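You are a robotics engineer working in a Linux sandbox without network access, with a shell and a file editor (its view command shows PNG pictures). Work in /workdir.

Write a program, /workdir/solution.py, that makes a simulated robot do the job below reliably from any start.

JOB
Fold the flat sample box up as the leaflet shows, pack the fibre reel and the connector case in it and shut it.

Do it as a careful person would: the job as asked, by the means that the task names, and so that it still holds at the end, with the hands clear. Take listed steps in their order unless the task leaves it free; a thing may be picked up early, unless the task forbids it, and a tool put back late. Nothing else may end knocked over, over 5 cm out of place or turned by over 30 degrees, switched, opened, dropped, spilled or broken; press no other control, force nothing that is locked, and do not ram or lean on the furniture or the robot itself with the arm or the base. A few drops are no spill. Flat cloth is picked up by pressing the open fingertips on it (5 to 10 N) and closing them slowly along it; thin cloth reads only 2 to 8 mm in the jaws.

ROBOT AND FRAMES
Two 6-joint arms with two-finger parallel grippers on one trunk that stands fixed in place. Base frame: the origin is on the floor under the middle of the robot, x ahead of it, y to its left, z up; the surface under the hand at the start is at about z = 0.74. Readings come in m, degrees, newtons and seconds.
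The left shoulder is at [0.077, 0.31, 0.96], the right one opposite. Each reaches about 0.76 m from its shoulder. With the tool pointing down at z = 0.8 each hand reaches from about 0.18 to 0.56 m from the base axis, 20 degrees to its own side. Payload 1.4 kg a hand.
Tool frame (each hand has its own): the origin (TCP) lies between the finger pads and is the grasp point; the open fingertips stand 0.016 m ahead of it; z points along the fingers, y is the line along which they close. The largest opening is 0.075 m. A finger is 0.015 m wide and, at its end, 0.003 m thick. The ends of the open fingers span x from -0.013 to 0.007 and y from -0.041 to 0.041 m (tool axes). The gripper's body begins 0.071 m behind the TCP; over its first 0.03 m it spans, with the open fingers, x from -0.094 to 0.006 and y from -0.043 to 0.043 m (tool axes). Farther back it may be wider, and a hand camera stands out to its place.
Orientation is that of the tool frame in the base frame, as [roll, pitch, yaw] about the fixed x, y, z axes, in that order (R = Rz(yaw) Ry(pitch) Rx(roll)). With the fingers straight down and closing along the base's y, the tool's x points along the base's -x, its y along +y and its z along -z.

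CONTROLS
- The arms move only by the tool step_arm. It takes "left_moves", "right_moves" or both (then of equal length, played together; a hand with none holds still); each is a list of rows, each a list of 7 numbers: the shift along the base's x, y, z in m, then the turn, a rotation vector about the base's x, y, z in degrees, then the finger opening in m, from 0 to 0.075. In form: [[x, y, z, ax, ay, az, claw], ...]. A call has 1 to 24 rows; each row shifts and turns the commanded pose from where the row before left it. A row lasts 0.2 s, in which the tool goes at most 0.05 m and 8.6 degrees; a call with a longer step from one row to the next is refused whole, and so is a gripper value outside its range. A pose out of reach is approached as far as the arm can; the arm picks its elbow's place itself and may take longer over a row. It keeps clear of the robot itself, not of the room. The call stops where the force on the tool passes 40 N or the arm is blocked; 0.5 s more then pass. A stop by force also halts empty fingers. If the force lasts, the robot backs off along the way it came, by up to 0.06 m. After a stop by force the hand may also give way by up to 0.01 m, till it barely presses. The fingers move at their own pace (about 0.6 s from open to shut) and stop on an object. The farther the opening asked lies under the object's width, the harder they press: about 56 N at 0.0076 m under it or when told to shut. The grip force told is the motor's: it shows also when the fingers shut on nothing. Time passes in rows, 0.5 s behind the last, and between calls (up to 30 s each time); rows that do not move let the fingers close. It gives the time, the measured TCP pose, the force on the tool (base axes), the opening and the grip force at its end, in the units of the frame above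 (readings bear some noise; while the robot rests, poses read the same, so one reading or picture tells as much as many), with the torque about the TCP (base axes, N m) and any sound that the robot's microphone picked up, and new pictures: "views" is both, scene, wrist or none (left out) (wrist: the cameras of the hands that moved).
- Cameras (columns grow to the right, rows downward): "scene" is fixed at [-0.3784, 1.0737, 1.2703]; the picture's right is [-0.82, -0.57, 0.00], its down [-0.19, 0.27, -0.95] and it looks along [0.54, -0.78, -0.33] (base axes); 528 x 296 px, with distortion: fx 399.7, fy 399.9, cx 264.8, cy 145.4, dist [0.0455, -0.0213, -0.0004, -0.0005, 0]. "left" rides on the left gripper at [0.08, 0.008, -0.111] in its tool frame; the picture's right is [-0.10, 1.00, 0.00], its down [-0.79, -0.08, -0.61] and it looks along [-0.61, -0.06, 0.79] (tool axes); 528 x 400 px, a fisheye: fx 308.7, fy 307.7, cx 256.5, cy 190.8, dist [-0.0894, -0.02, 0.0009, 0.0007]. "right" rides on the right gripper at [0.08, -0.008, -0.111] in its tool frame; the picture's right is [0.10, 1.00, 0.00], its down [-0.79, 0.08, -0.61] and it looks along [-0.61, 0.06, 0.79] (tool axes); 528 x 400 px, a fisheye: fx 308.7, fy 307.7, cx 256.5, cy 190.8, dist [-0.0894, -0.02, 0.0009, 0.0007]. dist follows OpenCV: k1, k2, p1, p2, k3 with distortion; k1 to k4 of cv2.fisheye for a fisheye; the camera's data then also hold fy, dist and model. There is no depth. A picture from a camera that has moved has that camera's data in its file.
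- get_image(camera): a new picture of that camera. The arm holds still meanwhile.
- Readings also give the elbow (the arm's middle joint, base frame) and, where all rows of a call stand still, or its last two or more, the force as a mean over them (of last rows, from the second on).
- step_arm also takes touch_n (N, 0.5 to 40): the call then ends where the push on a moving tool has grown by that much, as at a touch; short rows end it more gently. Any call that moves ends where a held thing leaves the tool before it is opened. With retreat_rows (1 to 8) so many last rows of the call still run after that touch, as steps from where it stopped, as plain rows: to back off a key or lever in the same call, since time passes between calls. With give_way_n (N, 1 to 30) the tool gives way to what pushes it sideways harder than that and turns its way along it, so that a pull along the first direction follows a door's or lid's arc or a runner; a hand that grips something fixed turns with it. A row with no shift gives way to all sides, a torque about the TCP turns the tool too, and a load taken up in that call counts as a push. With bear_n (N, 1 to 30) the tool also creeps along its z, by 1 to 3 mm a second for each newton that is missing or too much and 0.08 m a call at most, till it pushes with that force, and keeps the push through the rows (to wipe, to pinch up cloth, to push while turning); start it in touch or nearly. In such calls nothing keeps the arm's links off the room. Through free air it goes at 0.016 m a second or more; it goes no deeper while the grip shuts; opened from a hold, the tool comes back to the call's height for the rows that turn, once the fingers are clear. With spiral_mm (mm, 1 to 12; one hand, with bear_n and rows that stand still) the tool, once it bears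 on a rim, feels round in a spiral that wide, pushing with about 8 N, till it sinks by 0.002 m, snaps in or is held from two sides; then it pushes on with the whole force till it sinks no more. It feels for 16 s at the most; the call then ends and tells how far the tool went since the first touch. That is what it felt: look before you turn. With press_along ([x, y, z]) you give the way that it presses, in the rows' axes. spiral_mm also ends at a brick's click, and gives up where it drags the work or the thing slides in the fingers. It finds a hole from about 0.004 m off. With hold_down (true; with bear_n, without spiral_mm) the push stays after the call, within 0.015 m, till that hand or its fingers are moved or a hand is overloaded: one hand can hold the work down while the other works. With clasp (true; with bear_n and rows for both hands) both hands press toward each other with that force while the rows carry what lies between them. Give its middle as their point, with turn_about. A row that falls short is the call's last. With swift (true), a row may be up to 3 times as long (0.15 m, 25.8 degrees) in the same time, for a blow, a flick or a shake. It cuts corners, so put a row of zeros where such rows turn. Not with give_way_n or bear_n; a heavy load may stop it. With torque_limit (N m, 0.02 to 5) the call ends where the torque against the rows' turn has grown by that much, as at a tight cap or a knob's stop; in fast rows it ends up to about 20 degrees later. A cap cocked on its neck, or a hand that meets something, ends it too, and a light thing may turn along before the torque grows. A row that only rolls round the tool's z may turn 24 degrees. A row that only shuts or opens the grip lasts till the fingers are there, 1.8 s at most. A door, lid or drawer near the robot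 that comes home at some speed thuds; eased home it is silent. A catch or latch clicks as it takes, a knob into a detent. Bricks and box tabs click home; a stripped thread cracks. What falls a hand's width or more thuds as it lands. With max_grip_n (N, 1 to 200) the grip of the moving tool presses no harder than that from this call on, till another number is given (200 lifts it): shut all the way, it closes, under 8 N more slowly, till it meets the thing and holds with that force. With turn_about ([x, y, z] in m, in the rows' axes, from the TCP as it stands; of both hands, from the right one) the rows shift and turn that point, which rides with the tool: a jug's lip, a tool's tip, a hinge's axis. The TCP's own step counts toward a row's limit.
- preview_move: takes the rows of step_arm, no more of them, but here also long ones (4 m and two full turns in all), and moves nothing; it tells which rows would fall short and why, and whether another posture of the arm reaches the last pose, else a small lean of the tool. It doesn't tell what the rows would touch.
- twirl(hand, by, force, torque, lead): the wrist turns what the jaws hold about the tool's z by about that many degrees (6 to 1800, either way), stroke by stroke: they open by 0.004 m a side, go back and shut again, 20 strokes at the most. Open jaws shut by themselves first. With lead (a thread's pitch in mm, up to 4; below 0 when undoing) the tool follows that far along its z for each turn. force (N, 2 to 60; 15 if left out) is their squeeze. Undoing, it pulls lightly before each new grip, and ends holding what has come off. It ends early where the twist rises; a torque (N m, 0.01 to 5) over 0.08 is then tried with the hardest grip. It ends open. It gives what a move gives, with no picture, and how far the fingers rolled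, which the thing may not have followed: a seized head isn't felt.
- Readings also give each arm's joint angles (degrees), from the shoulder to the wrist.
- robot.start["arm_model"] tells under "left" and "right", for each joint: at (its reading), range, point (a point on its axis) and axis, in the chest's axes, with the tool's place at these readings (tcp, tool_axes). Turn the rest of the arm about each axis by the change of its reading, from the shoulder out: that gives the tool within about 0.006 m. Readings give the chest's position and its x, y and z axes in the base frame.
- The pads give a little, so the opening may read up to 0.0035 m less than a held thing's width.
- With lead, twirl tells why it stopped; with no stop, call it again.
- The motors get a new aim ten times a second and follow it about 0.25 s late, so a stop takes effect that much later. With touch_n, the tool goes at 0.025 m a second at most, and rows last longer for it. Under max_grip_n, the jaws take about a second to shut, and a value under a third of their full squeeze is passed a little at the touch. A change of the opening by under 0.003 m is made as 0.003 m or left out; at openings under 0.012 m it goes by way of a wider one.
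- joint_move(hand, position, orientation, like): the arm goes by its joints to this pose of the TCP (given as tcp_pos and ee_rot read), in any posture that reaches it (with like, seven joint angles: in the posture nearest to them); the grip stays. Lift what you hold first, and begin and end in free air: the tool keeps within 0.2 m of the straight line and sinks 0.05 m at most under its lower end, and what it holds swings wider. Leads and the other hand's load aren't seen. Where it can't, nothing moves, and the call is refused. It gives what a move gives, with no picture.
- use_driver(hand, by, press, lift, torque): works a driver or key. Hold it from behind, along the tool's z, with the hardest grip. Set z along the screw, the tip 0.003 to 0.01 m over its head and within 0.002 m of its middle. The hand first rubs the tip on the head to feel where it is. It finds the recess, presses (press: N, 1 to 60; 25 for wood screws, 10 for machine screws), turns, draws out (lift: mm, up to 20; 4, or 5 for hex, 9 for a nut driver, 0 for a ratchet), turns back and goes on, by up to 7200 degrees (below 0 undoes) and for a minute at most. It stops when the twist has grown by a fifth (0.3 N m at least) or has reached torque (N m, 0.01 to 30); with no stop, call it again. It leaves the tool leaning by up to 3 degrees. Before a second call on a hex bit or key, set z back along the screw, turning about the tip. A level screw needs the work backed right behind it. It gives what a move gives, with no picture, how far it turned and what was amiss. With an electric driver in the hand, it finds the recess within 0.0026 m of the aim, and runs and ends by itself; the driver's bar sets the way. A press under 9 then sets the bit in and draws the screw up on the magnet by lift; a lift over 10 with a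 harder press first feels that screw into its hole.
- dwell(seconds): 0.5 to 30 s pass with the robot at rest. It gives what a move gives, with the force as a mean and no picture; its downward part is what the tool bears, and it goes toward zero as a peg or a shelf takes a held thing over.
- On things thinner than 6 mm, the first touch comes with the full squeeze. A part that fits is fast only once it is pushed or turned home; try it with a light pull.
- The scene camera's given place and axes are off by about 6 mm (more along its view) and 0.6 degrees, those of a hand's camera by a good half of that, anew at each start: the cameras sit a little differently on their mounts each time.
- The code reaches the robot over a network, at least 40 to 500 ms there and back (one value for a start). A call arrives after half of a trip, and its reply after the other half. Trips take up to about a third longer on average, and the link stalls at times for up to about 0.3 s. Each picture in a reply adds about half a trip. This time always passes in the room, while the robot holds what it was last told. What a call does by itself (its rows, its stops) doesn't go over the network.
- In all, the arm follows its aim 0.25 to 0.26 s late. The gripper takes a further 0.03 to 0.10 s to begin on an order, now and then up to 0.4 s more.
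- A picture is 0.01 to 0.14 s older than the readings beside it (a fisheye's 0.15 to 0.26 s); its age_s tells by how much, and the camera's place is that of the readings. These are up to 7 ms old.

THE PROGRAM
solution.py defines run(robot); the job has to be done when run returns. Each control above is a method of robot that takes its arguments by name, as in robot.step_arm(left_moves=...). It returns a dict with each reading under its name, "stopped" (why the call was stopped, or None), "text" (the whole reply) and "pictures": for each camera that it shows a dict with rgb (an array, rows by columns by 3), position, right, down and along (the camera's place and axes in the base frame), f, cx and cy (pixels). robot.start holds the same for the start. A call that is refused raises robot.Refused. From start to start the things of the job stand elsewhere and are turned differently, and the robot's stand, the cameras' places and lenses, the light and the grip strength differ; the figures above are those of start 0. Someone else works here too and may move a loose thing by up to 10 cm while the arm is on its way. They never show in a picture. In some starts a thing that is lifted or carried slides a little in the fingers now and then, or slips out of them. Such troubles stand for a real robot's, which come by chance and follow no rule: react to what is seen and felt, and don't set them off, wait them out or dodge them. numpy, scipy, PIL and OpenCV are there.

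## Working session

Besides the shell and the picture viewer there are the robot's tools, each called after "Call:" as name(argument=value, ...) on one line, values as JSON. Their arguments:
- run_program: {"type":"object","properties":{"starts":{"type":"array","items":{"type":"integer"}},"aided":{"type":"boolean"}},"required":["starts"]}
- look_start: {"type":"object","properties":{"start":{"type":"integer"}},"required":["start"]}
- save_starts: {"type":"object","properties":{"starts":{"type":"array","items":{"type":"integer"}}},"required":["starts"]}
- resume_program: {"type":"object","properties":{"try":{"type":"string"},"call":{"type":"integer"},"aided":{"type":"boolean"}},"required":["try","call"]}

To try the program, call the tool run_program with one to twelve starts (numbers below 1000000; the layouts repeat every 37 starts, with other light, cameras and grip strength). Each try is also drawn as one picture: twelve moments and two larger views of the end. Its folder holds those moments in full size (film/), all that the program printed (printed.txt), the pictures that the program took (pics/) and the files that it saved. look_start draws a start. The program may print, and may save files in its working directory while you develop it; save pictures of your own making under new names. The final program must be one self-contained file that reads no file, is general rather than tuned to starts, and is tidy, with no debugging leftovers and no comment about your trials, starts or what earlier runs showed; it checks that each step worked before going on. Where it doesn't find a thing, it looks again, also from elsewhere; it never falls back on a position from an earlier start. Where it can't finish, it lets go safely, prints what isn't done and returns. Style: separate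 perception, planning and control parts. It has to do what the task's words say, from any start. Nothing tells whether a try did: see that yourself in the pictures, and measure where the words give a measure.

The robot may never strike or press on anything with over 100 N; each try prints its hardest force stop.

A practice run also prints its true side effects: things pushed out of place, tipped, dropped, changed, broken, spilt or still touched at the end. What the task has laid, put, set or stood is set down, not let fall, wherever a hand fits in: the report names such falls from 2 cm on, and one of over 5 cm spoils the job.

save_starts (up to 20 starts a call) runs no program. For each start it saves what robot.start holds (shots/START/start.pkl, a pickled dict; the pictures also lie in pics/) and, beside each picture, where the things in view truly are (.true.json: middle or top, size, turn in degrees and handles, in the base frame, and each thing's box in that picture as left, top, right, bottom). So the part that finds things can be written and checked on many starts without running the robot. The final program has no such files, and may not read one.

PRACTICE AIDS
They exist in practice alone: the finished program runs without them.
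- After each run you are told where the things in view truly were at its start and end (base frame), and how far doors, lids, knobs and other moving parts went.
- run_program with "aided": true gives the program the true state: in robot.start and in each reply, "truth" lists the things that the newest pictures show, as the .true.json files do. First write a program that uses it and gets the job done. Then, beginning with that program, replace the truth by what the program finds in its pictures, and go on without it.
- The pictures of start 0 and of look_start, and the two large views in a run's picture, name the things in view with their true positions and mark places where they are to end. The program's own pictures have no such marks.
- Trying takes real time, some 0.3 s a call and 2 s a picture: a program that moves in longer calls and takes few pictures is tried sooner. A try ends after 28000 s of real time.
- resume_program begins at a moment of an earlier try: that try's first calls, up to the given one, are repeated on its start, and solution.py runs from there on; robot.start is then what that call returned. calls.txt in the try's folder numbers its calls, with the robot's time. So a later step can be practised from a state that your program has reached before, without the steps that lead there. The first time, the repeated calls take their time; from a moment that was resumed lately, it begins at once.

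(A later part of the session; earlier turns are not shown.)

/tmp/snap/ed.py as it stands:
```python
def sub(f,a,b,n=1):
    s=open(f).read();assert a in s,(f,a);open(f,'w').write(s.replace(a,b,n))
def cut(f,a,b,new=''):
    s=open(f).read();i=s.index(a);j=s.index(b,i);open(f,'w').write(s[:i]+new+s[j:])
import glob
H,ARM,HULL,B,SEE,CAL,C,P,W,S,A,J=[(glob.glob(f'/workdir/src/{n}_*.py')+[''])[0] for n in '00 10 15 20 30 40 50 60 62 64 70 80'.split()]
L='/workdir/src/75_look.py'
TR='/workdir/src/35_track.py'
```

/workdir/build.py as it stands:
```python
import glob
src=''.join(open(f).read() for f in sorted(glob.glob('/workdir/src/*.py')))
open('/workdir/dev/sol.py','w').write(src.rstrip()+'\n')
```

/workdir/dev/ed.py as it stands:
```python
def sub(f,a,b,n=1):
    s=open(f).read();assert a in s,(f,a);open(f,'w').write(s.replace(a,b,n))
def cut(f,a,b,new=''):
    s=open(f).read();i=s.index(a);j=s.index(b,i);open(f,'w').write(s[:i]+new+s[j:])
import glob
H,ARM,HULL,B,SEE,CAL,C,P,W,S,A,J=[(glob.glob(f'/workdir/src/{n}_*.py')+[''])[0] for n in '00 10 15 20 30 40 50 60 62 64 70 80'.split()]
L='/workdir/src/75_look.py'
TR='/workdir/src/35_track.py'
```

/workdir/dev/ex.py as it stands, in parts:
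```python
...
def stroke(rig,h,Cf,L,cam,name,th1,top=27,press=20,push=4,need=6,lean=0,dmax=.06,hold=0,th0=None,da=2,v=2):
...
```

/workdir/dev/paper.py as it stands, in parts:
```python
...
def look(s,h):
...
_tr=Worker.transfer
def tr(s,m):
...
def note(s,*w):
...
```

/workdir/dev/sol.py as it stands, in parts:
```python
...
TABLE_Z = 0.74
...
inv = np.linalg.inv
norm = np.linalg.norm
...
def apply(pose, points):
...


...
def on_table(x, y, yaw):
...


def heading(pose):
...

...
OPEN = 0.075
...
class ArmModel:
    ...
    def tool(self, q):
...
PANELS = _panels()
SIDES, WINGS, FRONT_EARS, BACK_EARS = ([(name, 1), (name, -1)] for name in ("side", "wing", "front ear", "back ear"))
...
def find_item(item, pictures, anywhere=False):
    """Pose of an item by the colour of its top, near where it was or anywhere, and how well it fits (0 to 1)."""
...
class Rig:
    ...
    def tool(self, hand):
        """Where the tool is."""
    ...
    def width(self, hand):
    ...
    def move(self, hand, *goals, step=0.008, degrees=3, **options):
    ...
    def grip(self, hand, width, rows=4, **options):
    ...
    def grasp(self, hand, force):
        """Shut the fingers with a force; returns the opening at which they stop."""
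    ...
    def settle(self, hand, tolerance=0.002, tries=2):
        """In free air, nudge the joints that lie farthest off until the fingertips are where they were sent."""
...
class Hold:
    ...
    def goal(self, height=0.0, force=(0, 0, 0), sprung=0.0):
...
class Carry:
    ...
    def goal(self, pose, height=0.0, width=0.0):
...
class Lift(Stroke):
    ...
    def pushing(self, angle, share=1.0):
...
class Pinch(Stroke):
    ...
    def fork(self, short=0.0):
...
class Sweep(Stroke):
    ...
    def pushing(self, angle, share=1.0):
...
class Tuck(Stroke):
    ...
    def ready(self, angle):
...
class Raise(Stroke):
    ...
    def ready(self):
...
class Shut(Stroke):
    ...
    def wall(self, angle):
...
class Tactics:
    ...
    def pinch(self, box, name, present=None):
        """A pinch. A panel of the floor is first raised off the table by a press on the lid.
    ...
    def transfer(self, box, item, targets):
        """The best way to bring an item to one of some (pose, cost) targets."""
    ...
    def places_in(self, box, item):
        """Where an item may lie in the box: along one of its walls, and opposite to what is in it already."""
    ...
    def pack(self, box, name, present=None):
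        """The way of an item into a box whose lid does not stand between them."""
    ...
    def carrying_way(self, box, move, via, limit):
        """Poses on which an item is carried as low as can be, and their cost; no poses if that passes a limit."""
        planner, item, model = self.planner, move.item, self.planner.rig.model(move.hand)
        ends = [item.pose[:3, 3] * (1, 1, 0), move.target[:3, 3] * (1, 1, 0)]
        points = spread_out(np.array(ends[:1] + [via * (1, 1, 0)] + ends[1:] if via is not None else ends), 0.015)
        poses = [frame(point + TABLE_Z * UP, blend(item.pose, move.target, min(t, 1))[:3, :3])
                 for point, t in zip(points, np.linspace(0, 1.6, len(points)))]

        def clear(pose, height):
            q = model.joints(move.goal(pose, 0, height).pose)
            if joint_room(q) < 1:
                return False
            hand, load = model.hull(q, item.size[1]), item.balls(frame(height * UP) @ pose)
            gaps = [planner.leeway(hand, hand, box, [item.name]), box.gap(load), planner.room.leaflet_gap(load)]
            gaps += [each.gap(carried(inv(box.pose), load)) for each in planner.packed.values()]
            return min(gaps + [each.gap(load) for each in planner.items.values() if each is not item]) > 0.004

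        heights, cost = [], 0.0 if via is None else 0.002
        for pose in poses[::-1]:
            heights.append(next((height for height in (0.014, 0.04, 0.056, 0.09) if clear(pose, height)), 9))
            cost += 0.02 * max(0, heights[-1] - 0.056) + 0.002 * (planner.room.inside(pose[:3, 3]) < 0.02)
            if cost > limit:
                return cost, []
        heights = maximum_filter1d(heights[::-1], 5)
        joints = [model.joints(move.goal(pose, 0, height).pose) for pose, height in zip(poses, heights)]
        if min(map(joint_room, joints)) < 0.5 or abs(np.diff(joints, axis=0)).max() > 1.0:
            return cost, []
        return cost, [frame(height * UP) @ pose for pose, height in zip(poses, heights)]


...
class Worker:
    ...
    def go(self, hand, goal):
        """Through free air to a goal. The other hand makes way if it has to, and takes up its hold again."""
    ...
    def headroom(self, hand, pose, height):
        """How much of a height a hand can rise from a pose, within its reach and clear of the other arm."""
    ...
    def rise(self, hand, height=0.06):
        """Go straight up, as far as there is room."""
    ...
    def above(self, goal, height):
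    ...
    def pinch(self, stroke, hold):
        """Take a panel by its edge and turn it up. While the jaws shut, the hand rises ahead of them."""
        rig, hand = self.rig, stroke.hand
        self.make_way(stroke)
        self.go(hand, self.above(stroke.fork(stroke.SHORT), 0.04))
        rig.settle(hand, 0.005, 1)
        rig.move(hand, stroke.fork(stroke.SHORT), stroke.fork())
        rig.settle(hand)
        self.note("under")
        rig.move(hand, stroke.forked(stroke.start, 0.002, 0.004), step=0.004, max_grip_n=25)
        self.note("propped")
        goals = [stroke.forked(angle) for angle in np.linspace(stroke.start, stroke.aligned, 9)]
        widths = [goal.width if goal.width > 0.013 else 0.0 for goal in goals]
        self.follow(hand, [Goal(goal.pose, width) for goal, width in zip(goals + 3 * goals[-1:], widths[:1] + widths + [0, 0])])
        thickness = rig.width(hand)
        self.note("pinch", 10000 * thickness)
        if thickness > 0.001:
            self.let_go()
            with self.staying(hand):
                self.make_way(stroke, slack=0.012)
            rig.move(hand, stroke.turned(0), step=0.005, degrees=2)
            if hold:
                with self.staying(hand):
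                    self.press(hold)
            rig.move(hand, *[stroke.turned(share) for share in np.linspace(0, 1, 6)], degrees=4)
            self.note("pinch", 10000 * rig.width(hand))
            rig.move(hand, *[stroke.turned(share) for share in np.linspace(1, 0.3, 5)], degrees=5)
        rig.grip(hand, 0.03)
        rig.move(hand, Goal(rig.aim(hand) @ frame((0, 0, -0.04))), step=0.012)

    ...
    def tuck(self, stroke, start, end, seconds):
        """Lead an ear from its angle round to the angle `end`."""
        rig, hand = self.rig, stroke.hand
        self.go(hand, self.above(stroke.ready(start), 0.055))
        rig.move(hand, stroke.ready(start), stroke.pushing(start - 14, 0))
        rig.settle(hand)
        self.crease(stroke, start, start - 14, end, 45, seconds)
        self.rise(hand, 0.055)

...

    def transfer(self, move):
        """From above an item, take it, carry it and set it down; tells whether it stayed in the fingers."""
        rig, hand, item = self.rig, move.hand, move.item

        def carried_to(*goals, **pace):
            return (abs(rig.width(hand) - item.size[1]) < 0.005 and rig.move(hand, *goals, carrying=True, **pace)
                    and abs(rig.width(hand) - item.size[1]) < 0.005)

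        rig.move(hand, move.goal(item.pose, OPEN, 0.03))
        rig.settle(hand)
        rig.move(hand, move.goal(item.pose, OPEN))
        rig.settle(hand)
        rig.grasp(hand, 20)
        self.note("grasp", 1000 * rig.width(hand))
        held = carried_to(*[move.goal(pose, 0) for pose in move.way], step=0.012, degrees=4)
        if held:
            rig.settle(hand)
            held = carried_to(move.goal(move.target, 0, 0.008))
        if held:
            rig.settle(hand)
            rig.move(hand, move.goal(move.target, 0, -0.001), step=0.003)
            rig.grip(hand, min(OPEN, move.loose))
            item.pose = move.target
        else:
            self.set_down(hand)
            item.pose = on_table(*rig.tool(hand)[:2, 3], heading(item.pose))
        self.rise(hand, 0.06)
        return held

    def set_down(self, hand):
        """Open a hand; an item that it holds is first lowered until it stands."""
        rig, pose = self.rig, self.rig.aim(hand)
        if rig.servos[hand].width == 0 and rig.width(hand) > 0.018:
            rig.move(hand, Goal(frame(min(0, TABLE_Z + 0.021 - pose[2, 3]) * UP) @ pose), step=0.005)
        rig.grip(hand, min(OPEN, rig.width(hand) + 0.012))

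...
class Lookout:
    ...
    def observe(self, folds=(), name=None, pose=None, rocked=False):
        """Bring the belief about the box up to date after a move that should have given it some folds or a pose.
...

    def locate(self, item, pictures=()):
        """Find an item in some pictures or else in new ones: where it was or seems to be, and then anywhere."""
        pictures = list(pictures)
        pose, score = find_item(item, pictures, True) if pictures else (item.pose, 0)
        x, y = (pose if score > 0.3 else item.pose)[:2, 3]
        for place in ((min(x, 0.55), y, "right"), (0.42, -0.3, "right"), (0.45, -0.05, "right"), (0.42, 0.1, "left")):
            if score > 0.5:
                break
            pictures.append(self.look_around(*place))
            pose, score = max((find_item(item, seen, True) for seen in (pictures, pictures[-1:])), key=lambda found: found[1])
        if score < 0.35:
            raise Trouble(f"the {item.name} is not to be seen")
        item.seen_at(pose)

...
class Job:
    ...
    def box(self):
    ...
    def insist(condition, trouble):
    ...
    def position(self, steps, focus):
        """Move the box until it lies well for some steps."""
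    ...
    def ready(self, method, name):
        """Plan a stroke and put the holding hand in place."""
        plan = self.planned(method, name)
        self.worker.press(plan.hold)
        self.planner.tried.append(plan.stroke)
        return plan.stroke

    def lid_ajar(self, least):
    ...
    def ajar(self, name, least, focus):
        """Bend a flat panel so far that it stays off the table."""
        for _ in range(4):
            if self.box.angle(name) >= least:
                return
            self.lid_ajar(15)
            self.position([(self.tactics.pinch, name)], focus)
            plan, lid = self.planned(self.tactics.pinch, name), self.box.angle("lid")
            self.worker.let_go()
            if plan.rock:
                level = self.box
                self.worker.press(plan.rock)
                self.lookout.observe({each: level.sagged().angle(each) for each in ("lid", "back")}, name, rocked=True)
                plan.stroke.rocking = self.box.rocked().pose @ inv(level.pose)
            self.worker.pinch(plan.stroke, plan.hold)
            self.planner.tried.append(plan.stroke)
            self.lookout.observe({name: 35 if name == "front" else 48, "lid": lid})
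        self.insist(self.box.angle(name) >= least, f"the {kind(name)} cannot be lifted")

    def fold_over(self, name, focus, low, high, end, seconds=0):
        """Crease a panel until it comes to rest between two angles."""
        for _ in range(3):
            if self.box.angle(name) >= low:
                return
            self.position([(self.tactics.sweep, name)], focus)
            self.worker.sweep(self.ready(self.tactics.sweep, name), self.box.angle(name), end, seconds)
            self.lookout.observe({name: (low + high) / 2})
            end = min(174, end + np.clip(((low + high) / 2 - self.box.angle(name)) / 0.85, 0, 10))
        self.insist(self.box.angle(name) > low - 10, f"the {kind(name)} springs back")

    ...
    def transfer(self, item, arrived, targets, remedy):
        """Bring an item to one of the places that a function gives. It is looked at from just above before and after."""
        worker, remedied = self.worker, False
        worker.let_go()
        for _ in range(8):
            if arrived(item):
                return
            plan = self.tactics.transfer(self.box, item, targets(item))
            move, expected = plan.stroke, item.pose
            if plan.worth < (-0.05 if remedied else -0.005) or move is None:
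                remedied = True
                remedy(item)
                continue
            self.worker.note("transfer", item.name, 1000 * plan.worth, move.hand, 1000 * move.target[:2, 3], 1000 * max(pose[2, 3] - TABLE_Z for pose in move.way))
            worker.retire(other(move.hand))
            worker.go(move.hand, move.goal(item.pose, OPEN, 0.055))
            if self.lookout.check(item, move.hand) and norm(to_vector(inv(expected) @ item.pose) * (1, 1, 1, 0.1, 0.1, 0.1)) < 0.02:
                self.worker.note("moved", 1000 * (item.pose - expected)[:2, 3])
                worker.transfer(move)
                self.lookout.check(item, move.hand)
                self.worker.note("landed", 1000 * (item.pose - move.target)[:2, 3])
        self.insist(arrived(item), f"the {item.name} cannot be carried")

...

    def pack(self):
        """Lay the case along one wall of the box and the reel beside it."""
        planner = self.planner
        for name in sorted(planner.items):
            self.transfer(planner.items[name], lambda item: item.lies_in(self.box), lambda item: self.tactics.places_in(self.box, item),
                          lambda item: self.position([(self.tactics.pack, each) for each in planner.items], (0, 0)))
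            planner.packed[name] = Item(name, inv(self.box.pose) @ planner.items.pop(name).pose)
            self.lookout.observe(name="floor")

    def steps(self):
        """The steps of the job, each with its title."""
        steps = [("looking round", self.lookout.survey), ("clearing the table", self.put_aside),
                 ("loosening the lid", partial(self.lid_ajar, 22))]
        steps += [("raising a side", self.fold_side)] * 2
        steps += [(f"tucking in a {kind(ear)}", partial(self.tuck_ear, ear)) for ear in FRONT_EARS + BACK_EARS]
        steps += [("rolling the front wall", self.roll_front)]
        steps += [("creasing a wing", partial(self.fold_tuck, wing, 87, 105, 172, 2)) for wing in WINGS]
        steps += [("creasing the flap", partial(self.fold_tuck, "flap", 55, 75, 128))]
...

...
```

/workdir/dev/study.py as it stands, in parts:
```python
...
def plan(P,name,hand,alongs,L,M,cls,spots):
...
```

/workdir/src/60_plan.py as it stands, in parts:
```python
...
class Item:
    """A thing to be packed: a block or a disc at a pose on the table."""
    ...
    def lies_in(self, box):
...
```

```bash
cd /workdir; cat dev/pn.py; python3 dev/pn.py 095 2>&1 | cut -c1-260
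```

```text
"""pn.py RUN..: for each pinch, the lower fingertip in the true panel's frame at fork and propped (mm inside edge, below face) and outcome"""
import sys,pickle,glob,re,numpy as np
sys.path.insert(0,'/workdir/dev')
import h as H
from dj import *
class S: truth={};fresh={}
H.SPY=S
for f in sorted(g for r in sys.argv[1:] for g in glob.glob(f'/workdir/runs/{r}*/log.pkl')):
    log=pickle.load(open(f,'rb'));S.truth={};out=[];hist=[]
    for i,(n,name,kw,r,st) in enumerate(log):
        S.fresh={t['name']:t for t in r.get('truth',[])};S.truth.update(S.fresh)
        if 'flat sample box' not in S.truth or name!='step_arm': continue
        t=S.truth['flat sample box']
        b=Box(tpose(),tfolds())
        if t['tilt']>4: b=b.rocked()
        hist.append((n,kw,r,st,b))
        if kw.get('max_grip_n')==25:
            h='left' if 'left_moves' in kw else 'right';row=[]
            for (m_,kw_,r_,st_,b_) in hist[-2:]:
                m=ArmModel(h);m.errors=st_[h][2];T=m.tool(np.radians(np.delete(r_[h+'_joint angles'],2))-st_[h][3]);w=r_[h+'_width']
                tips=apply(T,np.array([(0.001,s*w/2,TIP) for s in(1,-1)]));tips=tips[np.argsort(tips[:,2])]
                k=min([*SIDES,*WINGS,'flap','inner'],key=lambda k:norm(b_.outline(k).mean(0)-tips[0]))
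                L={'side':.043,'wing':.035,'flap':.035,'inner':.0417}[kind(k)]
                p=apply(inv(b_.crease(k)),tips);o,on=Stroke.axes(b_.angle(k))
                row.append(f"{1000*(L-p[0,::2]@o):.0f},{1000*p[0,::2]@on:.0f}/{1000*(L-p[1,::2]@o):.0f},{1000*p[1,::2]@on:.0f}")
            nx=log[i+1][3];out.append(f"{n}{kind(k)[0]} t{np.degrees(np.arccos(-T[2,2])):.0f} {row[1]}"+(' FAIL' if nx[h+'_width']<.001 else ''))
    print(f[14:17],f[23:25],' | '.join(out))
095 11 112s t28 5,-21/43,-0 | 181s t34 13,-25/42,-4 | 395i t36 18,-23/39,-2 | 460w t39 7,-23/35,-3 | 530w t43 -0,-22/20,-2 | 573f t18 3,-22/32,-2
095 13 122s t33 6,-25/35,-6 | 189s t34 0,-29/29,-7 | 412i t28 8,-24/27,-5 | 458w t33 23,-21/52,-1 | 513w t34 -2,-18/28,4 FAIL | 525w t34 -8,-20/27,5 FAIL | 537w t43 -2,-15/18,5 | 587f t24 10,-17/30,4
095 15 140s t36 7,-21/38,0 | 204s t35 6,-21/35,1 | 378i t31 10,-19/29,0 | 436w t34 8,-20/38,1 | 486w t38 9,-18/38,2 | 537f t28 16,-15/36,5
095 16 138s t33 10,-16/39,4 | 201s t28 5,-15/43,7 | 408i t30 13,-15/33,4 | 467w t33 3,-29/31,-9 | 517w t39 14,-20/44,1 | 567f t27 12,-24/23,-7
095 4/ 126s t37 13,-26/42,-7 | 198s t43 -0,-20/18,-1 | 379i t34 3,-25/24,-5 | 439w t40 17,-23/45,-3 | 510w t43 2,-17/22,4 | 550f t16 14,-19/44,2
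095 57 135s t27 -16,-18/23,2 | 203s t34 19,-19/50,3 | 427i t36 16,-14/37,7 | 487w t39 -8,-18/20,1 | 551w t43 11,-21/32,-0 | 588f t27 1,-17/22,3
095 6/ 129s t31 19,-19/57,1 | 194s t35 -4,-17/24,4 | 434i t33 4,-21/26,0 | 491w t40 19,-21/50,0 | 553w t44 8,-20/29,1 | 592f t18 18,-13/47,7
095 62 124s t31 -26,-11/12,9 | 186s t30 31,-9/67,13 FAIL | 232s t35 29,-12/54,6 | 266s t47 24,-16/36,1 | 465i t32 24,-9/43,10 | 524w t39 -23,-16/5,5 | 574w t34 2,-17/30,3 | 615f t33 26,-12/45,8
095 66 139s t31 11,-21/48,-1 | 206s t44 9,-19/30,3 | 407i t35 14,-17/33,2 | 469w t40 12,-24/42,-3 | 530w t43 -2,-11/18,9 | 571f t18 5,-18/36,4
095 68 134s t31 -6,-22/32,-2 | 201s t34 14,-26/42,-5 | 432i t31 7,-22/27,-3 | 492w t38 -5,-23/26,-3 | 560w t43 19,-24/38,-5 | 602f t28 -1,-22/18,-2
095 72 125s t45 -1,-16/20,5 | 209s t35 16,-17/46,6 | 387i t32 15,-12/33,6 | 460w t33 9,-24/37,-4 | 512w t38 -6,-17/23,3 | 560f t29 11,-23/32,-2
095 8/ 107s t45 5,-22/24,-3 | 168s t35 8,-24/37,-2 | 375i t32 9,-19/28,-0 | 432w t28 7,-22/45,-1 | 489w t38 5,-23/34,-3 | 535f t28 12,-21/31,-1
```

```bash
cd /workdir; grep -n "packed" src/*.py | cut -c1-160; grep -h -o "[a-z]*[eE][+-]=-[0-9]*[+-]*[0-9]*" runs/095_*/full.txt | sort | uniq -c | sort -rn | head -20; grep -n "SHORT *=" dev/*.py | head -3
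```

```text
src/60_plan.py:58:    """A thing to be packed: a block or a disc at a pose on the table."""
src/60_plan.py:106:    The poses of packed items are in the box's frame."""
src/60_plan.py:110:        self.items, self.packed, self.tried = {}, {}, []
src/60_plan.py:118:        return min(gaps + [2 * item.gap(carried(inv(box.pose), balls)) + 0.005 for item in self.packed.values()])
src/64_steps.py:278:        for packed in self.planner.packed.values():
src/64_steps.py:280:                packed.gap(np.array([(*spot, 0.012, 0.027)])), 0.008) - 0.1 * norm(spot))]
src/64_steps.py:319:            gaps += [each.gap(carried(inv(box.pose), load)) for each in planner.packed.values()]
src/80_job.py:241:            planner.packed[name] = Item(name, inv(self.box.pose) @ planner.items.pop(name).pose)
src/80_job.py:278:            print("Not done: " + ", ".join(title for title, _ in steps) + "." if steps else "The box is folded, packed and shut.")
dev/h.py:6:SHORT={'left side':'sL','right side':'sR','left front ear':'feL','right front ear':'feR','left back ear':'beL','right back ear':'beR','front wall':'fr','wall top':'rim','inner wall':'in','back wall':'bk','lid':'lid','lid flap':'flap','left lid wing':'wL','right lid wing':'wR'}
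dev/sol.py:1806:    DEPTH, SHORT = 0.017, 0.022
```

```bash
cd /workdir; for r in runs/095_*; do echo -n "${r:14} "; awk '/^== 4/,/^== 5/' $r/full.txt | grep '^\[' | tail -1 | cut -c1-130; done; sed -n '/^class Tracker/,$p' src/35_track.py
```

```text
11 [218] lid=19 sR=92 feR=-45 beR=-45 sL=95 feL=-44+6 beL=-44-4 [0.369 0.044] -134 err 2,1,0.1 
13 [227] lid=22+3 sR=92 feR=-44 beR=-44 sL=95 feL=-44+5 beL=-44-4 [0.366 0.046] -134 err 1,-1,0.0 
15 [244] lid=19+4 sR=95 feR=-43+6 beR=-43-4 sL=91 feL=-44 beL=-44-3 [0.364 0.067] -46 err 3,-2,0.2 
16 [239] lid=20 sR=96 feR=-44 beR=-44+6 sL=92+3 feL=-43-3 beL=-43 [0.365 0.064] -47 err 3,-4,1.0 
4 [239] lid=20 sR=92 feR=-41 beR=-41 sL=96 feL=-45 beL=-45 [0.415 0.101] -112 err 0,1,-0.1 
57 [243] lid=19+4 sR=92 feR=-43 beR=-43 sL=95 feL=-42+6 beL=-43 [0.368 0.045] -134 err 3,-1,-0.4 
6 [233] lid=19 sR=92 feR=-42 beR=-43-3 sL=96 feL=-44+6 beL=-44 [0.367 0.043] -133 err 0,-1,0.0 
62 [305] lid=20 sR=91 feR=-41 beR=-20 sL=95 feL=-42 beL=-42 [ 0.397 -0.038] -112 err -2,1,-0.1 
66 [247] lid=20 sR=91 feR=-42 beR=-42+42 sL=96 feL=-44+4 beL=-44-3 [0.416 0.101] -112 err 1,-0,0.1 
68 [239] lid=19 sR=92 feR=-42 beR=-42+42 sL=95 feL=-43+5 beL=-43-3 [0.368 0.045] -134 err 3,2,0.0 
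72 [250] lid=19+3 sR=95 feR=-43+3 beR=-43-3 sL=92 feL=-45 beL=-45 [0.37  0.063] -46 err -0,-3,0.1 
8 [207] lid=19+3 sR=96 feR=-44+3 beR=-44-3 sL=91 feL=-36 beL=-40 [0.364 0.063] -47 err 1,-3,0.5 
class Tracker:
    """Fits the pose of the box and the angles of its creases to pictures, after a move that should have
    turned the box `before` into the `expected` one by working on some creases. Latched creases stay as they are.

    A state is x, y and heading of the box and then all angles, in mm and degrees. A rocked box lies on its lid."""

    def __init__(self, before, expected, worked, rocked, latched):
        self.sights, self.rocked = [], rocked
        expected = expected.folded({name: 0 for name in CREASES if abs(expected.angle(name)) < 8 and name not in ("lid", "back")})
        self.prior = self.state_of(expected)
        self.change = np.r_[0, 0, 0, (self.prior - self.state_of(before))[3:]]
        spreads = {name: 3 if abs(expected.angle(name)) > 4 else 1.5 for name in CREASES}
        for name in worked:
            change, parent = abs(expected.angle(name) - before.angle(name)), PANELS[name][0]
            for each in CREASES:
                if PANELS[each][0] == name or each == parent and abs(expected.angle(each)) > 4:
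                    spreads[each] = max(spreads[each], min(change, 10))
            spreads[name] = max(spreads[name], np.clip(change, 6, 15))
        self.spreads = np.array([12, 12, 5, *{**spreads, **dict.fromkeys(latched, 1)}.values()], float)

    @staticmethod
    def state_of(box):
        return np.r_[1000 * box.pose[:2, 3], np.degrees(heading(box.pose)), [box.angle(name) for name in CREASES]]

    @staticmethod
    def box_of(state):
        return Box(on_table(*state[:2] / 1000, np.radians(state[2])), zip(CREASES, state[3:]))

    def poses(self, state):
        motions = panel_poses(dict(zip(CREASES, state[3:])))
        pose = on_table(*state[:2] / 1000, np.radians(state[2]))
        return (pose @ rocking(motions) if self.rocked else pose) @ np.array([motions[name] for name in NAMES])

    def score(self, state, edges=None):
        poses = self.poses(state)
        score = -6 * np.log1p(((state - self.prior) / self.spreads)[3:] ** 2 / 2).sum()
        for sight in self.sights:
            score += 0.25 * sight.cover(poses) + (0 if edges is None else sight.edge_fit(poses, edges))
        return score

    def slide(self, state, steps):
        """Shift and turn the box while that makes its outline fit better."""
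        moves = np.array([move for move in product((-1, 0, 1), repeat=3) if 0 < np.count_nonzero(move) < 3]) * (1, 1, 0.35)
        best = self.score(state)
        for step in steps:
            for _ in range(12):
                tried = state + np.pad(step * moves, ((0, 0), (0, len(CREASES))))
                scores = [self.score(each) for each in tried]
                if max(scores) <= best:
                    break
                best, state = max(scores), tried[np.argmax(scores)]
        return state

    def scan(self, state, name, span):
        """The state with the best angle of one crease."""
        index = 3 + CREASES.index(name)
        edges = np.isin(EDGE_PANEL, family(name) + [NAMES.index(PANELS[name][0])])
        low, step = (-65 if "ear" in kind(name) else -5), 0.42 / FOLDS.get(kind(name), (0.04,))[0] ** 0.6
        angles = state[index] + step * np.arange(-(span // step), span // step + 1)
        tried = [np.r_[state[:index], angle, state[index + 1:]] for angle in angles if low < angle < 135 or angle == state[index]]
        return max(tried, key=lambda each: self.score(each, edges))

    def unbend(self, state):
        """The state with the best share of the lid's rise between its own crease and the back wall's."""
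        way = np.r_[0, 0, 0, [(name == "back") - (name == "lid") for name in CREASES]]
        tried = [self.scan(self.scan(state + change * way, "lid", 10), "flap", 25) for change in range(-28, 29, 7)]
        return max(tried, key=lambda each: self.score(each, EDGE_PANEL >= 0))

    def roam(self):
        """Take the box to have been pushed away from where it was expected, and all its creases to be in doubt."""
        shifts = np.pad(list(product(range(-120, 121, 30), range(-120, 121, 30), (0, -15, 15, -30, 30))), ((0, 0), (0, len(CREASES))))
        likely = [state for folds in (self.prior, self.prior - self.change) for state in sorted(folds + shifts, key=self.score)[-3:]]
        self.prior = np.r_[max((self.slide(state, (12, 5)) for state in likely), key=self.score)[:3], self.prior[3:]]
        self.spreads = np.where(self.spreads > 2, np.maximum(self.spreads, 5.5), self.spreads)

    def search(self, slid=True):
        """Find the state roughly; it may lie anywhere between how the box was before and how it is expected.
        Unless the box is taken to have slid, its angles are sought first."""
        for sight in self.sights:
            sight.view = inv(sight.picture.pose)
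        state = self.slide(self.prior, (12, 5) * slid)
        if abs(self.change).max() > 1:
            state = max((state - share * self.change for share in np.arange(-0.2, 1.01, 0.05)),
                        key=lambda each: self.score(each, EDGE_PANEL >= 0))
        for wide, steps in ((8, (5, 2) * slid), (1.2, (2,) * slid)):
            state = self.slide(state, steps)
            for name, spread in zip(CREASES, self.spreads[3:]):
                if spread > 2:
                    state = self.scan(state, name, wide * spread)
            if wide > 2 and self.spreads[3 + CREASES.index("back")] > 5:
                state = self.unbend(state)
        return state

    def refine(self, state):
        """Fit the state, and small errors of the cameras' poses, to the edges."""
        count, scale = len(state), np.r_[0.001, 0.001, 0.001, 0.004, 0.004, 0.004]
        x, views = np.r_[state, np.zeros(6 * len(self.sights))], [inv(sight.picture.pose) for sight in self.sights]
        for reach in (5, 4, 3, 2):
            measures = [sight.measure(self.poses(x[:count]), reach) for sight in self.sights]

            def misfit(x):
                poses, errors = self.poses(x[:count]), []
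                for sight, view, error, (panels, points, found, normals, hit) in zip(
                        self.sights, views, x[count:].reshape(-1, 6), measures):
                    sight.view = from_vector(scale * error) @ view
                    errors.append(((sight.picture.project(posed(sight.view @ poses, panels, points)) - found) * normals).sum(1) * hit)
                return np.concatenate(errors)

            for _ in range(2):
                errors = misfit(x)
                slopes = np.array([misfit(x + 0.01 * unit) - errors for unit in np.eye(len(x))]).T / 0.01
                weights = 0.3 / (1 + (errors / (0.25 * reach)) ** 2)
                away = np.r_[x[:count] - self.prior, x[count:]]
                pull = 1 / np.r_[self.spreads ** 2 + away[:count] ** 2 / 3, np.ones(len(x) - count)]
                doubt = inv(slopes.T * weights @ slopes + np.diag(pull))
                x = x - doubt @ (slopes.T @ (weights * errors) + pull * away)
            errors = misfit(x)
        panels, hits = (np.concatenate([measure[column] for measure in measures]) for column in (0, 4))
        return Fit(self.box_of(x[:count]), dict(zip(CREASES, np.sqrt(np.diag(doubt))[3:])), panels, hits & (abs(errors) < 1))

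    def fit(self, picture):
        """The box as it shows in this and the earlier pictures."""
        self.sights.append(Sight(picture))
        fit = self.refine(self.search())
        if fit.quality() < 0.78:
            fit = max(fit, self.refine(self.search(slid=False)), key=Fit.quality)
        if fit.quality() < 0.55:
            beliefs = self.prior, self.spreads
            self.roam()
            elsewhere = self.refine(self.search(slid=False))
            if elsewhere.quality() > fit.quality() + 0.08:
                return elsewhere
            self.prior, self.spreads = beliefs
        return fit


class Fit:
    """A box found in pictures: the standard errors of its angles, and which of the edge points sought were there."""

    def __init__(self, box, doubts, panels, fitted):
        self.box, self.doubts, self.panels, self.fitted = box, doubts, panels, fitted

    def quality(self, name="floor"):
        fitted = self.fitted[np.isin(self.panels, family(name))]
        return fitted.sum() / (len(fitted) + 8)
```

```bash
cd /workdir; cat > /tmp/e.py <<'EOF'
import sys; sys.path.insert(0,'/workdir/dev')
from ed import *
cut(A,'    def transfer(self, move):','    def set_down(','''    def transfer(self, move, seat):
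        """From above an item, take it, carry it and set it down. The function `seat` tells where it sits in the
        fingers: one that has slid in them is taken back rather than over a wall."""
        rig, hand, item = self.rig, move.hand, move.item

        def carried_to(poses, height=0.0, step=0.012):
            return (abs(rig.width(hand) - item.size[1]) < 0.005
                    and rig.move(hand, *[move.goal(pose, 0, height) for pose in poses], step=step, degrees=4, carrying=True)
                    and abs(rig.width(hand) - item.size[1]) < 0.005)

        for height in (0.03, 0):
            rig.move(hand, move.goal(item.pose, OPEN, height))
            rig.settle(hand)
        rig.grasp(hand, 20)
        self.note("grasp", 1000 * rig.width(hand))
        held, top = True, np.argmax([pose[2, 3] for pose in move.way])
        if move.way[top][2, 3] > TABLE_Z + 0.03:
            first = seat()
            held = carried_to(move.way[:top + 1])
            if held and norm(seat() - first) > 0.0045:
                carried_to(move.way[:top][::-1] + [item.pose], 0.02)
                held = False
        held = held and carried_to(move.way[top:])
        if held:
            rig.settle(hand)
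            held = carried_to([move.target], 0.008, 0.008)
        if held:
            rig.settle(hand)
            rig.move(hand, move.goal(move.target, 0, -0.001), step=0.003)
            rig.grip(hand, min(OPEN, move.loose))
            item.pose = move.target
        else:
            self.set_down(hand)
            item.pose = on_table(*rig.tool(hand)[:2, 3], heading(item.pose))
        self.rise(hand, 0.06)

''')
sub(L,'''    def locate(self, item, pictures=()):''','''    def seat(self, move):
        """Where the item of a transfer shows in the fingers, from where it ought to be."""
        held = Item(move.item.name, self.rig.tool(move.hand) @ inv(move.grasp))
        pose, score = find_item(held, [self.rig.look(move.hand)])
        self.worker.note("seat", 1000 * apply(inv(held.pose), pose[:3, 3]), 100 * score)
        return apply(inv(held.pose), pose[:3, 3])

    def locate(self, item, pictures=()):''')
sub(J,"worker.transfer(move)\n","worker.transfer(move, partial(self.lookout.seat, move))\n")
cut(J,'    def pack(self):','    def steps(self):','''    def pack(self):
        """Lay the case along one wall of the box and the reel beside it, and see that they are in."""
        planner = self.planner
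        for name, item in sorted(planner.items.items()):
            for _ in range(3):
                self.transfer(item, lambda item: item.lies_in(self.box), lambda item: self.tactics.places_in(self.box, item),
                              lambda item: self.position([(self.tactics.pack, each) for each in planner.items], (0, 0)))
                self.lookout.observe(name="floor")
                if item.lies_in(self.box):
                    break
            self.insist(item.lies_in(self.box), f"the {name} does not get into the box")
            planner.packed[name] = Item(name, inv(self.box.pose) @ planner.items.pop(name).pose)

''')
sub(S,"(0.014, 0.04, 0.056, 0.09)","(0.014, 0.04, 0.06, 0.09)")
sub(S,"heights[-1] - 0.056)","heights[-1] - 0.06)")
sub(J,"""            self.lookout.observe({name: (low + high) / 2})
            end = min(174, end + np.clip""","""            ears = [ear for ear in FRONT_EARS + BACK_EARS if PANELS[ear][0] == name]
            self.lookout.observe({name: (low + high) / 2, **dict.fromkeys(ears, -42)})
            end = min(174, end + np.clip""")
sub(J,'"""Crease a panel until it comes to rest between two angles."""','"""Crease a panel until it comes to rest between two angles. Laying a side over bends its ears back."""')
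sub(A,"""        rig.move(hand, stroke.ready(start), stroke.pushing(start - 14, 0))
""","""        rig.move(hand, self.above(stroke.ready(start), 0.012))
        rig.settle(hand, 0.004, 1)
        rig.move(hand, stroke.ready(start), stroke.pushing(start - 14, 0))
""")
sub(A,"""        self.go(hand, self.above(stroke.fork(stroke.SHORT), 0.04))
""","""        short = stroke.fork(stroke.SHORT)
        self.go(hand, self.above(short, max(0.012, self.headroom(hand, short.pose, 0.04))))
""")
sub(A,"rig.move(hand, stroke.fork(stroke.SHORT), stroke.fork())","rig.move(hand, short, stroke.fork())")
sub(J,"""            self.worker.pinch(plan.stroke, plan.hold)
            self.planner.tried.append(plan.stroke)
""","""            self.planner.tried.append(plan.stroke)
            self.worker.pinch(plan.stroke, plan.hold)
""")
EOF
python3 /tmp/e.py; python3 build.py; grep -n "tried" src/60_plan.py; cat dev/paper.py | head -70
```

```text
110:        self.items, self.packed, self.tried = {}, {}, []
172:        """An option costs more if one like it has been tried in this step, evidently in vain."""
173:        return option.cost + 0.003 * sum(stroke.resembles(option) for stroke in self.tried)
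"""ideal robot: finds planning failures. usage: paper.py [-v] starts..."""
import sys,os,pickle,time,traceback;sys.path.insert(0,'/workdir/dev')
os.environ['OMP_NUM_THREADS']=os.environ['OPENBLAS_NUM_THREADS']='1'
import numpy as np,sol,common
from sol import *
from dj import fmt
np.set_printoptions(suppress=True,linewidth=200,precision=3)
V='-v' in sys.argv
def layout(n):
    f=f'/tmp/lay{n}.pkl'
    if not os.path.exists(f):
        st=pickle.load(open(f'/workdir/shots/{n}/start.pkl','rb'));T=common.truth(n)
        P={k:Picture(v) for k,v in st['pictures'].items()}
        edge=find_edge([P['left'],P['right']])[0];leaf=find_leaflet([P['scene']])[0]
        it={}
        for k,w in(('reel','fibre reel'),('case','connector case')):
            if w in T: it[k]=on_table(*T[w]['centre'][:2],np.radians(T[w]['yaw']))
            else: it[k]=find_item(Item(k,on_table(.45,-.2,0)),list(P.values()),True)[0];print(n,'no truth for',k,it[k] is not None)
        box=common.boxpose(T) if 'flat sample box' in T else search_blank(list(P.values()))[0]
        pickle.dump((st,edge,leaf,it,box),open(f,'wb'))
    return pickle.load(open(f,'rb'))
class Bot:
    def __init__(s,st): s.start=st
    def dwell(s,seconds): pass
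    Refused=KeyError
class Pic:
    pass
LOG=[];S={}
def play(s,tracks,carrying=False,**o):
    S['rows']+=max(map(len,tracks.values()));S['calls']+=1
    pl=S['job'].planner
    n=max(map(len,tracks.values()))
    for i in list(range(0,n,3))+[n-1]:
        for h,t in tracks.items():
            q,w,wr=t[min(i,len(t)-1)];v=s.servos[h];v.aim=v.q=q;v.width=w;v.wrench=wr;v.strain=strain_for(h,q,wr)[0]
        P={h:pl.parked(h) for h in HANDS}
        g={'arms':gap_between(P['left'].balls,P['right'].balls),'guard':P['left'].leeway_to(P['right'])+.008}
        for h in tracks:
            g['leaf']=min(g.get('leaf',1),pl.room.leaflet_gap(P[h].balls));g['body']=min(g.get('body',1),min(gap_to_block(P[h].sent[:,GUARDED].reshape(-1,4),*b) for b in BODY_BLOCKS)-.01)
            g['item']=min([g.get('item',1)]+[it.gap(P[h].balls)+.003 for it in pl.items.values() if it is not S.get('item')])
        for k,x in g.items():
            if x<0: S['hits'][S['step'],k]=min(S['hits'].get((S['step'],k),0),round(1000*x))
    s.clicks+=2
    return True
Rig.play=play
Rig.width=lambda s,h:max(s.servos[h].width,S['item'].size[1] if S.get('item') and S.get('held') else .003)
Rig.settle=lambda s,*a,**k:None
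Servo.learn=lambda s:None
_dn=Job.draw_near
def dn(s,item):
    S['item']=item;S['moves']+=1
    l=Lookout.locate;Lookout.locate=lambda s,i,p=():None
    try: _dn(s,item)
    finally: S['item']=None;Lookout.locate=l
Job.draw_near=dn
def look(s,h):
    p=Pic();p.hand=h;p.pose=s.camera(h,s.servos[h].q);return p
Rig.look=look
class FT:
    def __init__(s,before,expected,*a): s.box=expected;s.doubts={n:1 for n in CREASES}
    def fit(s,p): return s
    def quality(s,n=None): return 1
sol.Tracker=FT
sol.find_item=lambda item,p,anywhere=False:(S['items'][item.name] if anywhere else item.pose,1)
sol.plan_view=lambda *a:(np.ones((200,200),np.float32),np.array([.15,-.67]))
_tr=Worker.transfer
def tr(s,m):
    S['item']=m.item;S['held']=True
    try: return _tr(s,m)
    finally: S['item']=None;S['held']=False
```

```bash
cd /workdir; cat > /tmp/e.py <<'EOF'
import sys; sys.path.insert(0,'/workdir/dev')
from ed import *
cut(A,'        held, top = True','        if held:\n            rig.settle(hand)\n            held =','''        way, held = move.way, True
        top = np.argmax([pose[2, 3] for pose in way])
        if way[top][2, 3] > TABLE_Z + 0.03:
            first = seat()
            held, way = carried_to(way[:top + 1]), way[top:]
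            if held and norm(seat() - first) > 0.0045:
                carried_to(move.way[:top][::-1] + [item.pose], 0.02)
                held = False
        held = held and carried_to(way)
''')
sub('/workdir/dev/paper.py','def tr(s,m):','def tr(s,m,seat):')
sub('/workdir/dev/paper.py','return _tr(s,m)','return _tr(s,m,seat)')
EOF
python3 /tmp/e.py; python3 build.py; (timeout 500 python3 dev/paper.py 17 18 22 23 > /tmp/p1.txt 2>&1 &) ; timeout 500 python3 dev/paper.py 24 26 27 28 > /tmp/p2.txt 2>&1; sleep 15; cut -c1-200 /tmp/p1.txt /tmp/p2.txt
```

```text
18: 0.40,0.05,11 e0.19 L0.55,0.17 | 3:m FAIL 4 the hands cannot get at the side | 90c 196s cpu51 
17: 0.47,0.13,-21 e0.31 L0.72,0.16 | 2:m 3:m 4:m 5:m 6:m 7:m 8:m 10:m 11:m 13:m | 457c 939s cpu74 high60
22: 0.48,0.09,3 e0.32 L0.68,-0.02 | 4:m 5:m 6:m 7:m 8:m 10:m 11:mm 13:2 15:m | 446c 857s cpu76 high60
23: 0.43,0.20,8 e0.20 L0.56,0.17 | 2:m 4:m 5:m 6:m 7:m 8:m 10:m 11:mm 13:m | 456c 922s cpu75 high60
26: 0.43,0.16,-18 e0.22 L0.58,0.10 | 2:m 3:m 4:m 5:m 6:m 7:m 8:m 9:m 10:m 11:mm 13:m | 474c 956s cpu88 high60
24: 0.34,0.26,170 e0.19 L0.58,0.04 | 3:m 4:m 5:m 6:m 7:m 8:m 9:m 10:m 11:mm 13:0 14:m 15:m | 474c 977s cpu135 high60
27: 0.49,0.12,164 e0.30 L0.66,0.01 | 4:m 5:m 6:m 8:m 10:m 11:m 12:m 13:m 14:m-3 15:m | 461c 947s cpu92 high90
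28: 0.36,0.31,-162 e0.23 L0.62,0.06 | 2:m 3:m 4:m 5:m 6:m 7:m 8:m 9:m 10:m 11:m 12:m 13:m 14:m 15:m | 493c 1043s cpu124 high60
```

```bash
cd /workdir; timeout 500 python3 dev/paper.py -v 18 2>&1 | cut -c1-260 | tail -30; sed -n 70,140p dev/paper.py
```

```text
Traceback (most recent call last):
  File "/workdir/dev/paper.py", line 95, in one
    try: f()
         ~^^
  File "/workdir/dev/sol.py", line 3143, in fold_side
    self.ajar(name, 12, (name[1] * 0.06, 0))
    ~~~~~~~~~^^^^^^^^^^^^^^^^^^^^^^^^^^^^^^^
  File "/workdir/dev/sol.py", line 3113, in ajar
    plan, lid = self.planned(self.tactics.pinch, name), self.box.angle("lid")
                ~~~~~~~~~~~~^^^^^^^^^^^^^^^^^^^^^^^^^^
  File "/workdir/dev/sol.py", line 3082, in planned
    raise Trouble(f"the hands cannot get at the {kind(name)}")
sol.Trouble: the hands cannot get at the side
== 1 clearing the table
   transfer case 15 right [ 385. -435.] 14
   transfer reel 12 right [ 280. -435.] 40
== 2 loosening the lid
   position 17 None
   plan lid 14 Prise:l(-90,-1,0)@[0.38 0.16] Hold:r@[0.38 0.15]z[0.1 0.1] None
   position 17 None
   plan lid 14 Lift:l(-90,45,0)@[0.38 0.16] Hold:r@[0.34 0.14]z[0.1 0.1] None
== 3 raising a side
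   position 10 Slide:['l']->[0.43 0.03],11
   plan ('side', -1) 16 Pinch:r(-90,29,0)@[ 0.35 -0.02] None Hold:l@[0.36 0.18]z[-0.1 -0.2]
   position 20 None
   plan ('side', -1) 17 Sweep:r(-90,22,18)@[ 0.35 -0.02] Hold:l@[0.42 0.07]z[-0.1 -0.2] None
== 4 raising a side
   position -996 None
   plan ('side', 1) -1000 None None None
18: 0.40,0.05,11 e0.19 L0.55,0.17 | 3:m FAIL 4 the hands cannot get at the side | 90c 196s cpu43 
    finally: S['item']=None;S['held']=False
Worker.transfer=tr
def note(s,*w):
    if w[0] in('plan','position','transfer'):
        if V: print('  ',*map(fmt,w))
        if w[0] in('plan','transfer'): S['worst']=min(S['worst'],w[2])
        if w[0]=='position' and w[2] is not None: S['moves']+=1
        if w[0]=='transfer' and w[5]>60: S['high']=max(S.get('high',0),round(w[5]))
Worker.note=note
def make(n):
    st,edge,leaf,it,box=layout(n);leaf[0,3]=max(.53,leaf[0,3]-float(os.environ.get('LEAF',.03)));edge[0,3]=leaf[0,3]-.365;edge[0,3]=min(edge[0,3],box[0,3]-.13,*[p[0,3]-.05 for p in it.values()]);job=Job(Bot(st));pl=job.planner;pl.room=Room(edge,leaf);pl.box=Box(box)
    S.clear();S.update(job=job,rows=0,calls=0,hits={},items=it,step=0)
    for v in job.rig.servos.values(): v.strain=np.zeros(6)
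    for h in HANDS: job.worker.retire(h)
    job.lookout.pictures=[0]
    S['hits']={}
    return job
def one(n,upto=99):
    job=make(n);out=[];c0=time.process_time();b=job.box.pose;r=job.planner.room
    head=f"{n}: {b[0,3]:.2f},{b[1,3]:.2f},{np.degrees(heading(b)):.0f} e{r.edge[0,3]:.2f} L{r.leaflet[0,3]:.2f},{r.leaflet[1,3]:.2f} |"
    for i,(name,f) in enumerate(job.steps()):
        if i==0: continue
        if i>upto: break
        S.update(step=i,worst=99,moves=0)
        if V: print('==',i,name)
        try: f()
        except Trouble as e:
            out.append(f'FAIL {i} {e}');
            if V: traceback.print_exc(limit=-4)
            break
        except Exception as e: out.append(f'CRASH {i} '+traceback.format_exc(limit=-1)[35:].replace('\n',' ')[:200]);break
        if S['worst']<5 or S['moves']: out.append(f"{i}:{'m'*S['moves']}"+(f"{S['worst']:.0f}" if S['worst']<5 else ''))
    print(head,*out,f"| {S['calls']}c {S['rows']//5}s cpu{time.process_time()-c0:.0f}",*[f'{k[1]}{k[0]}:{v}' for k,v in S['hits'].items()],f"high{S['high']}" if 'high' in S else '',flush=True)
    return job
if __name__=='__main__':
    A=[a for a in sys.argv[1:] if a[0]!='-'];upto=next((int(a[2:]) for a in sys.argv if a[:2]=='-u'),99)
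    N=[int(a) for a in A] or range(37)
    if len(N)==1: one(N[0],upto)
    else:
        from multiprocessing import Pool
        Pool(2).starmap(one,[(n,upto) for n in N],1)
def table(job,steps,focus,yaws=None,xs=np.arange(.29,.53,.03),ys=(-.12,-.05,.02,.09,.16,.23),mover=True):
    t=job.tactics;b=job.box
    for yaw in yaws or [np.degrees(heading(b.pose))]:
        print('yaw',round(yaw),'cols y',ys)
        for x in xs:
            row=[]
            for y in ys:
                p=on_table(x,y,np.radians(yaw))@frame((-focus[0],-focus[1],0));c=b.at(p);r=t.room_for(c)
                row.append(f'r{1000*r:.0f}' if r<.012 else '/'.join(f'{max(-99,1000*m(c,n).worth):.0f}' for m,n in steps)+(f'|{max(-99,1000*t.mover(b,p)[0]):.0f}' if mover else ''))
            print(f'{x:.2f}',*[f'{s:>11}' for s in row])
```

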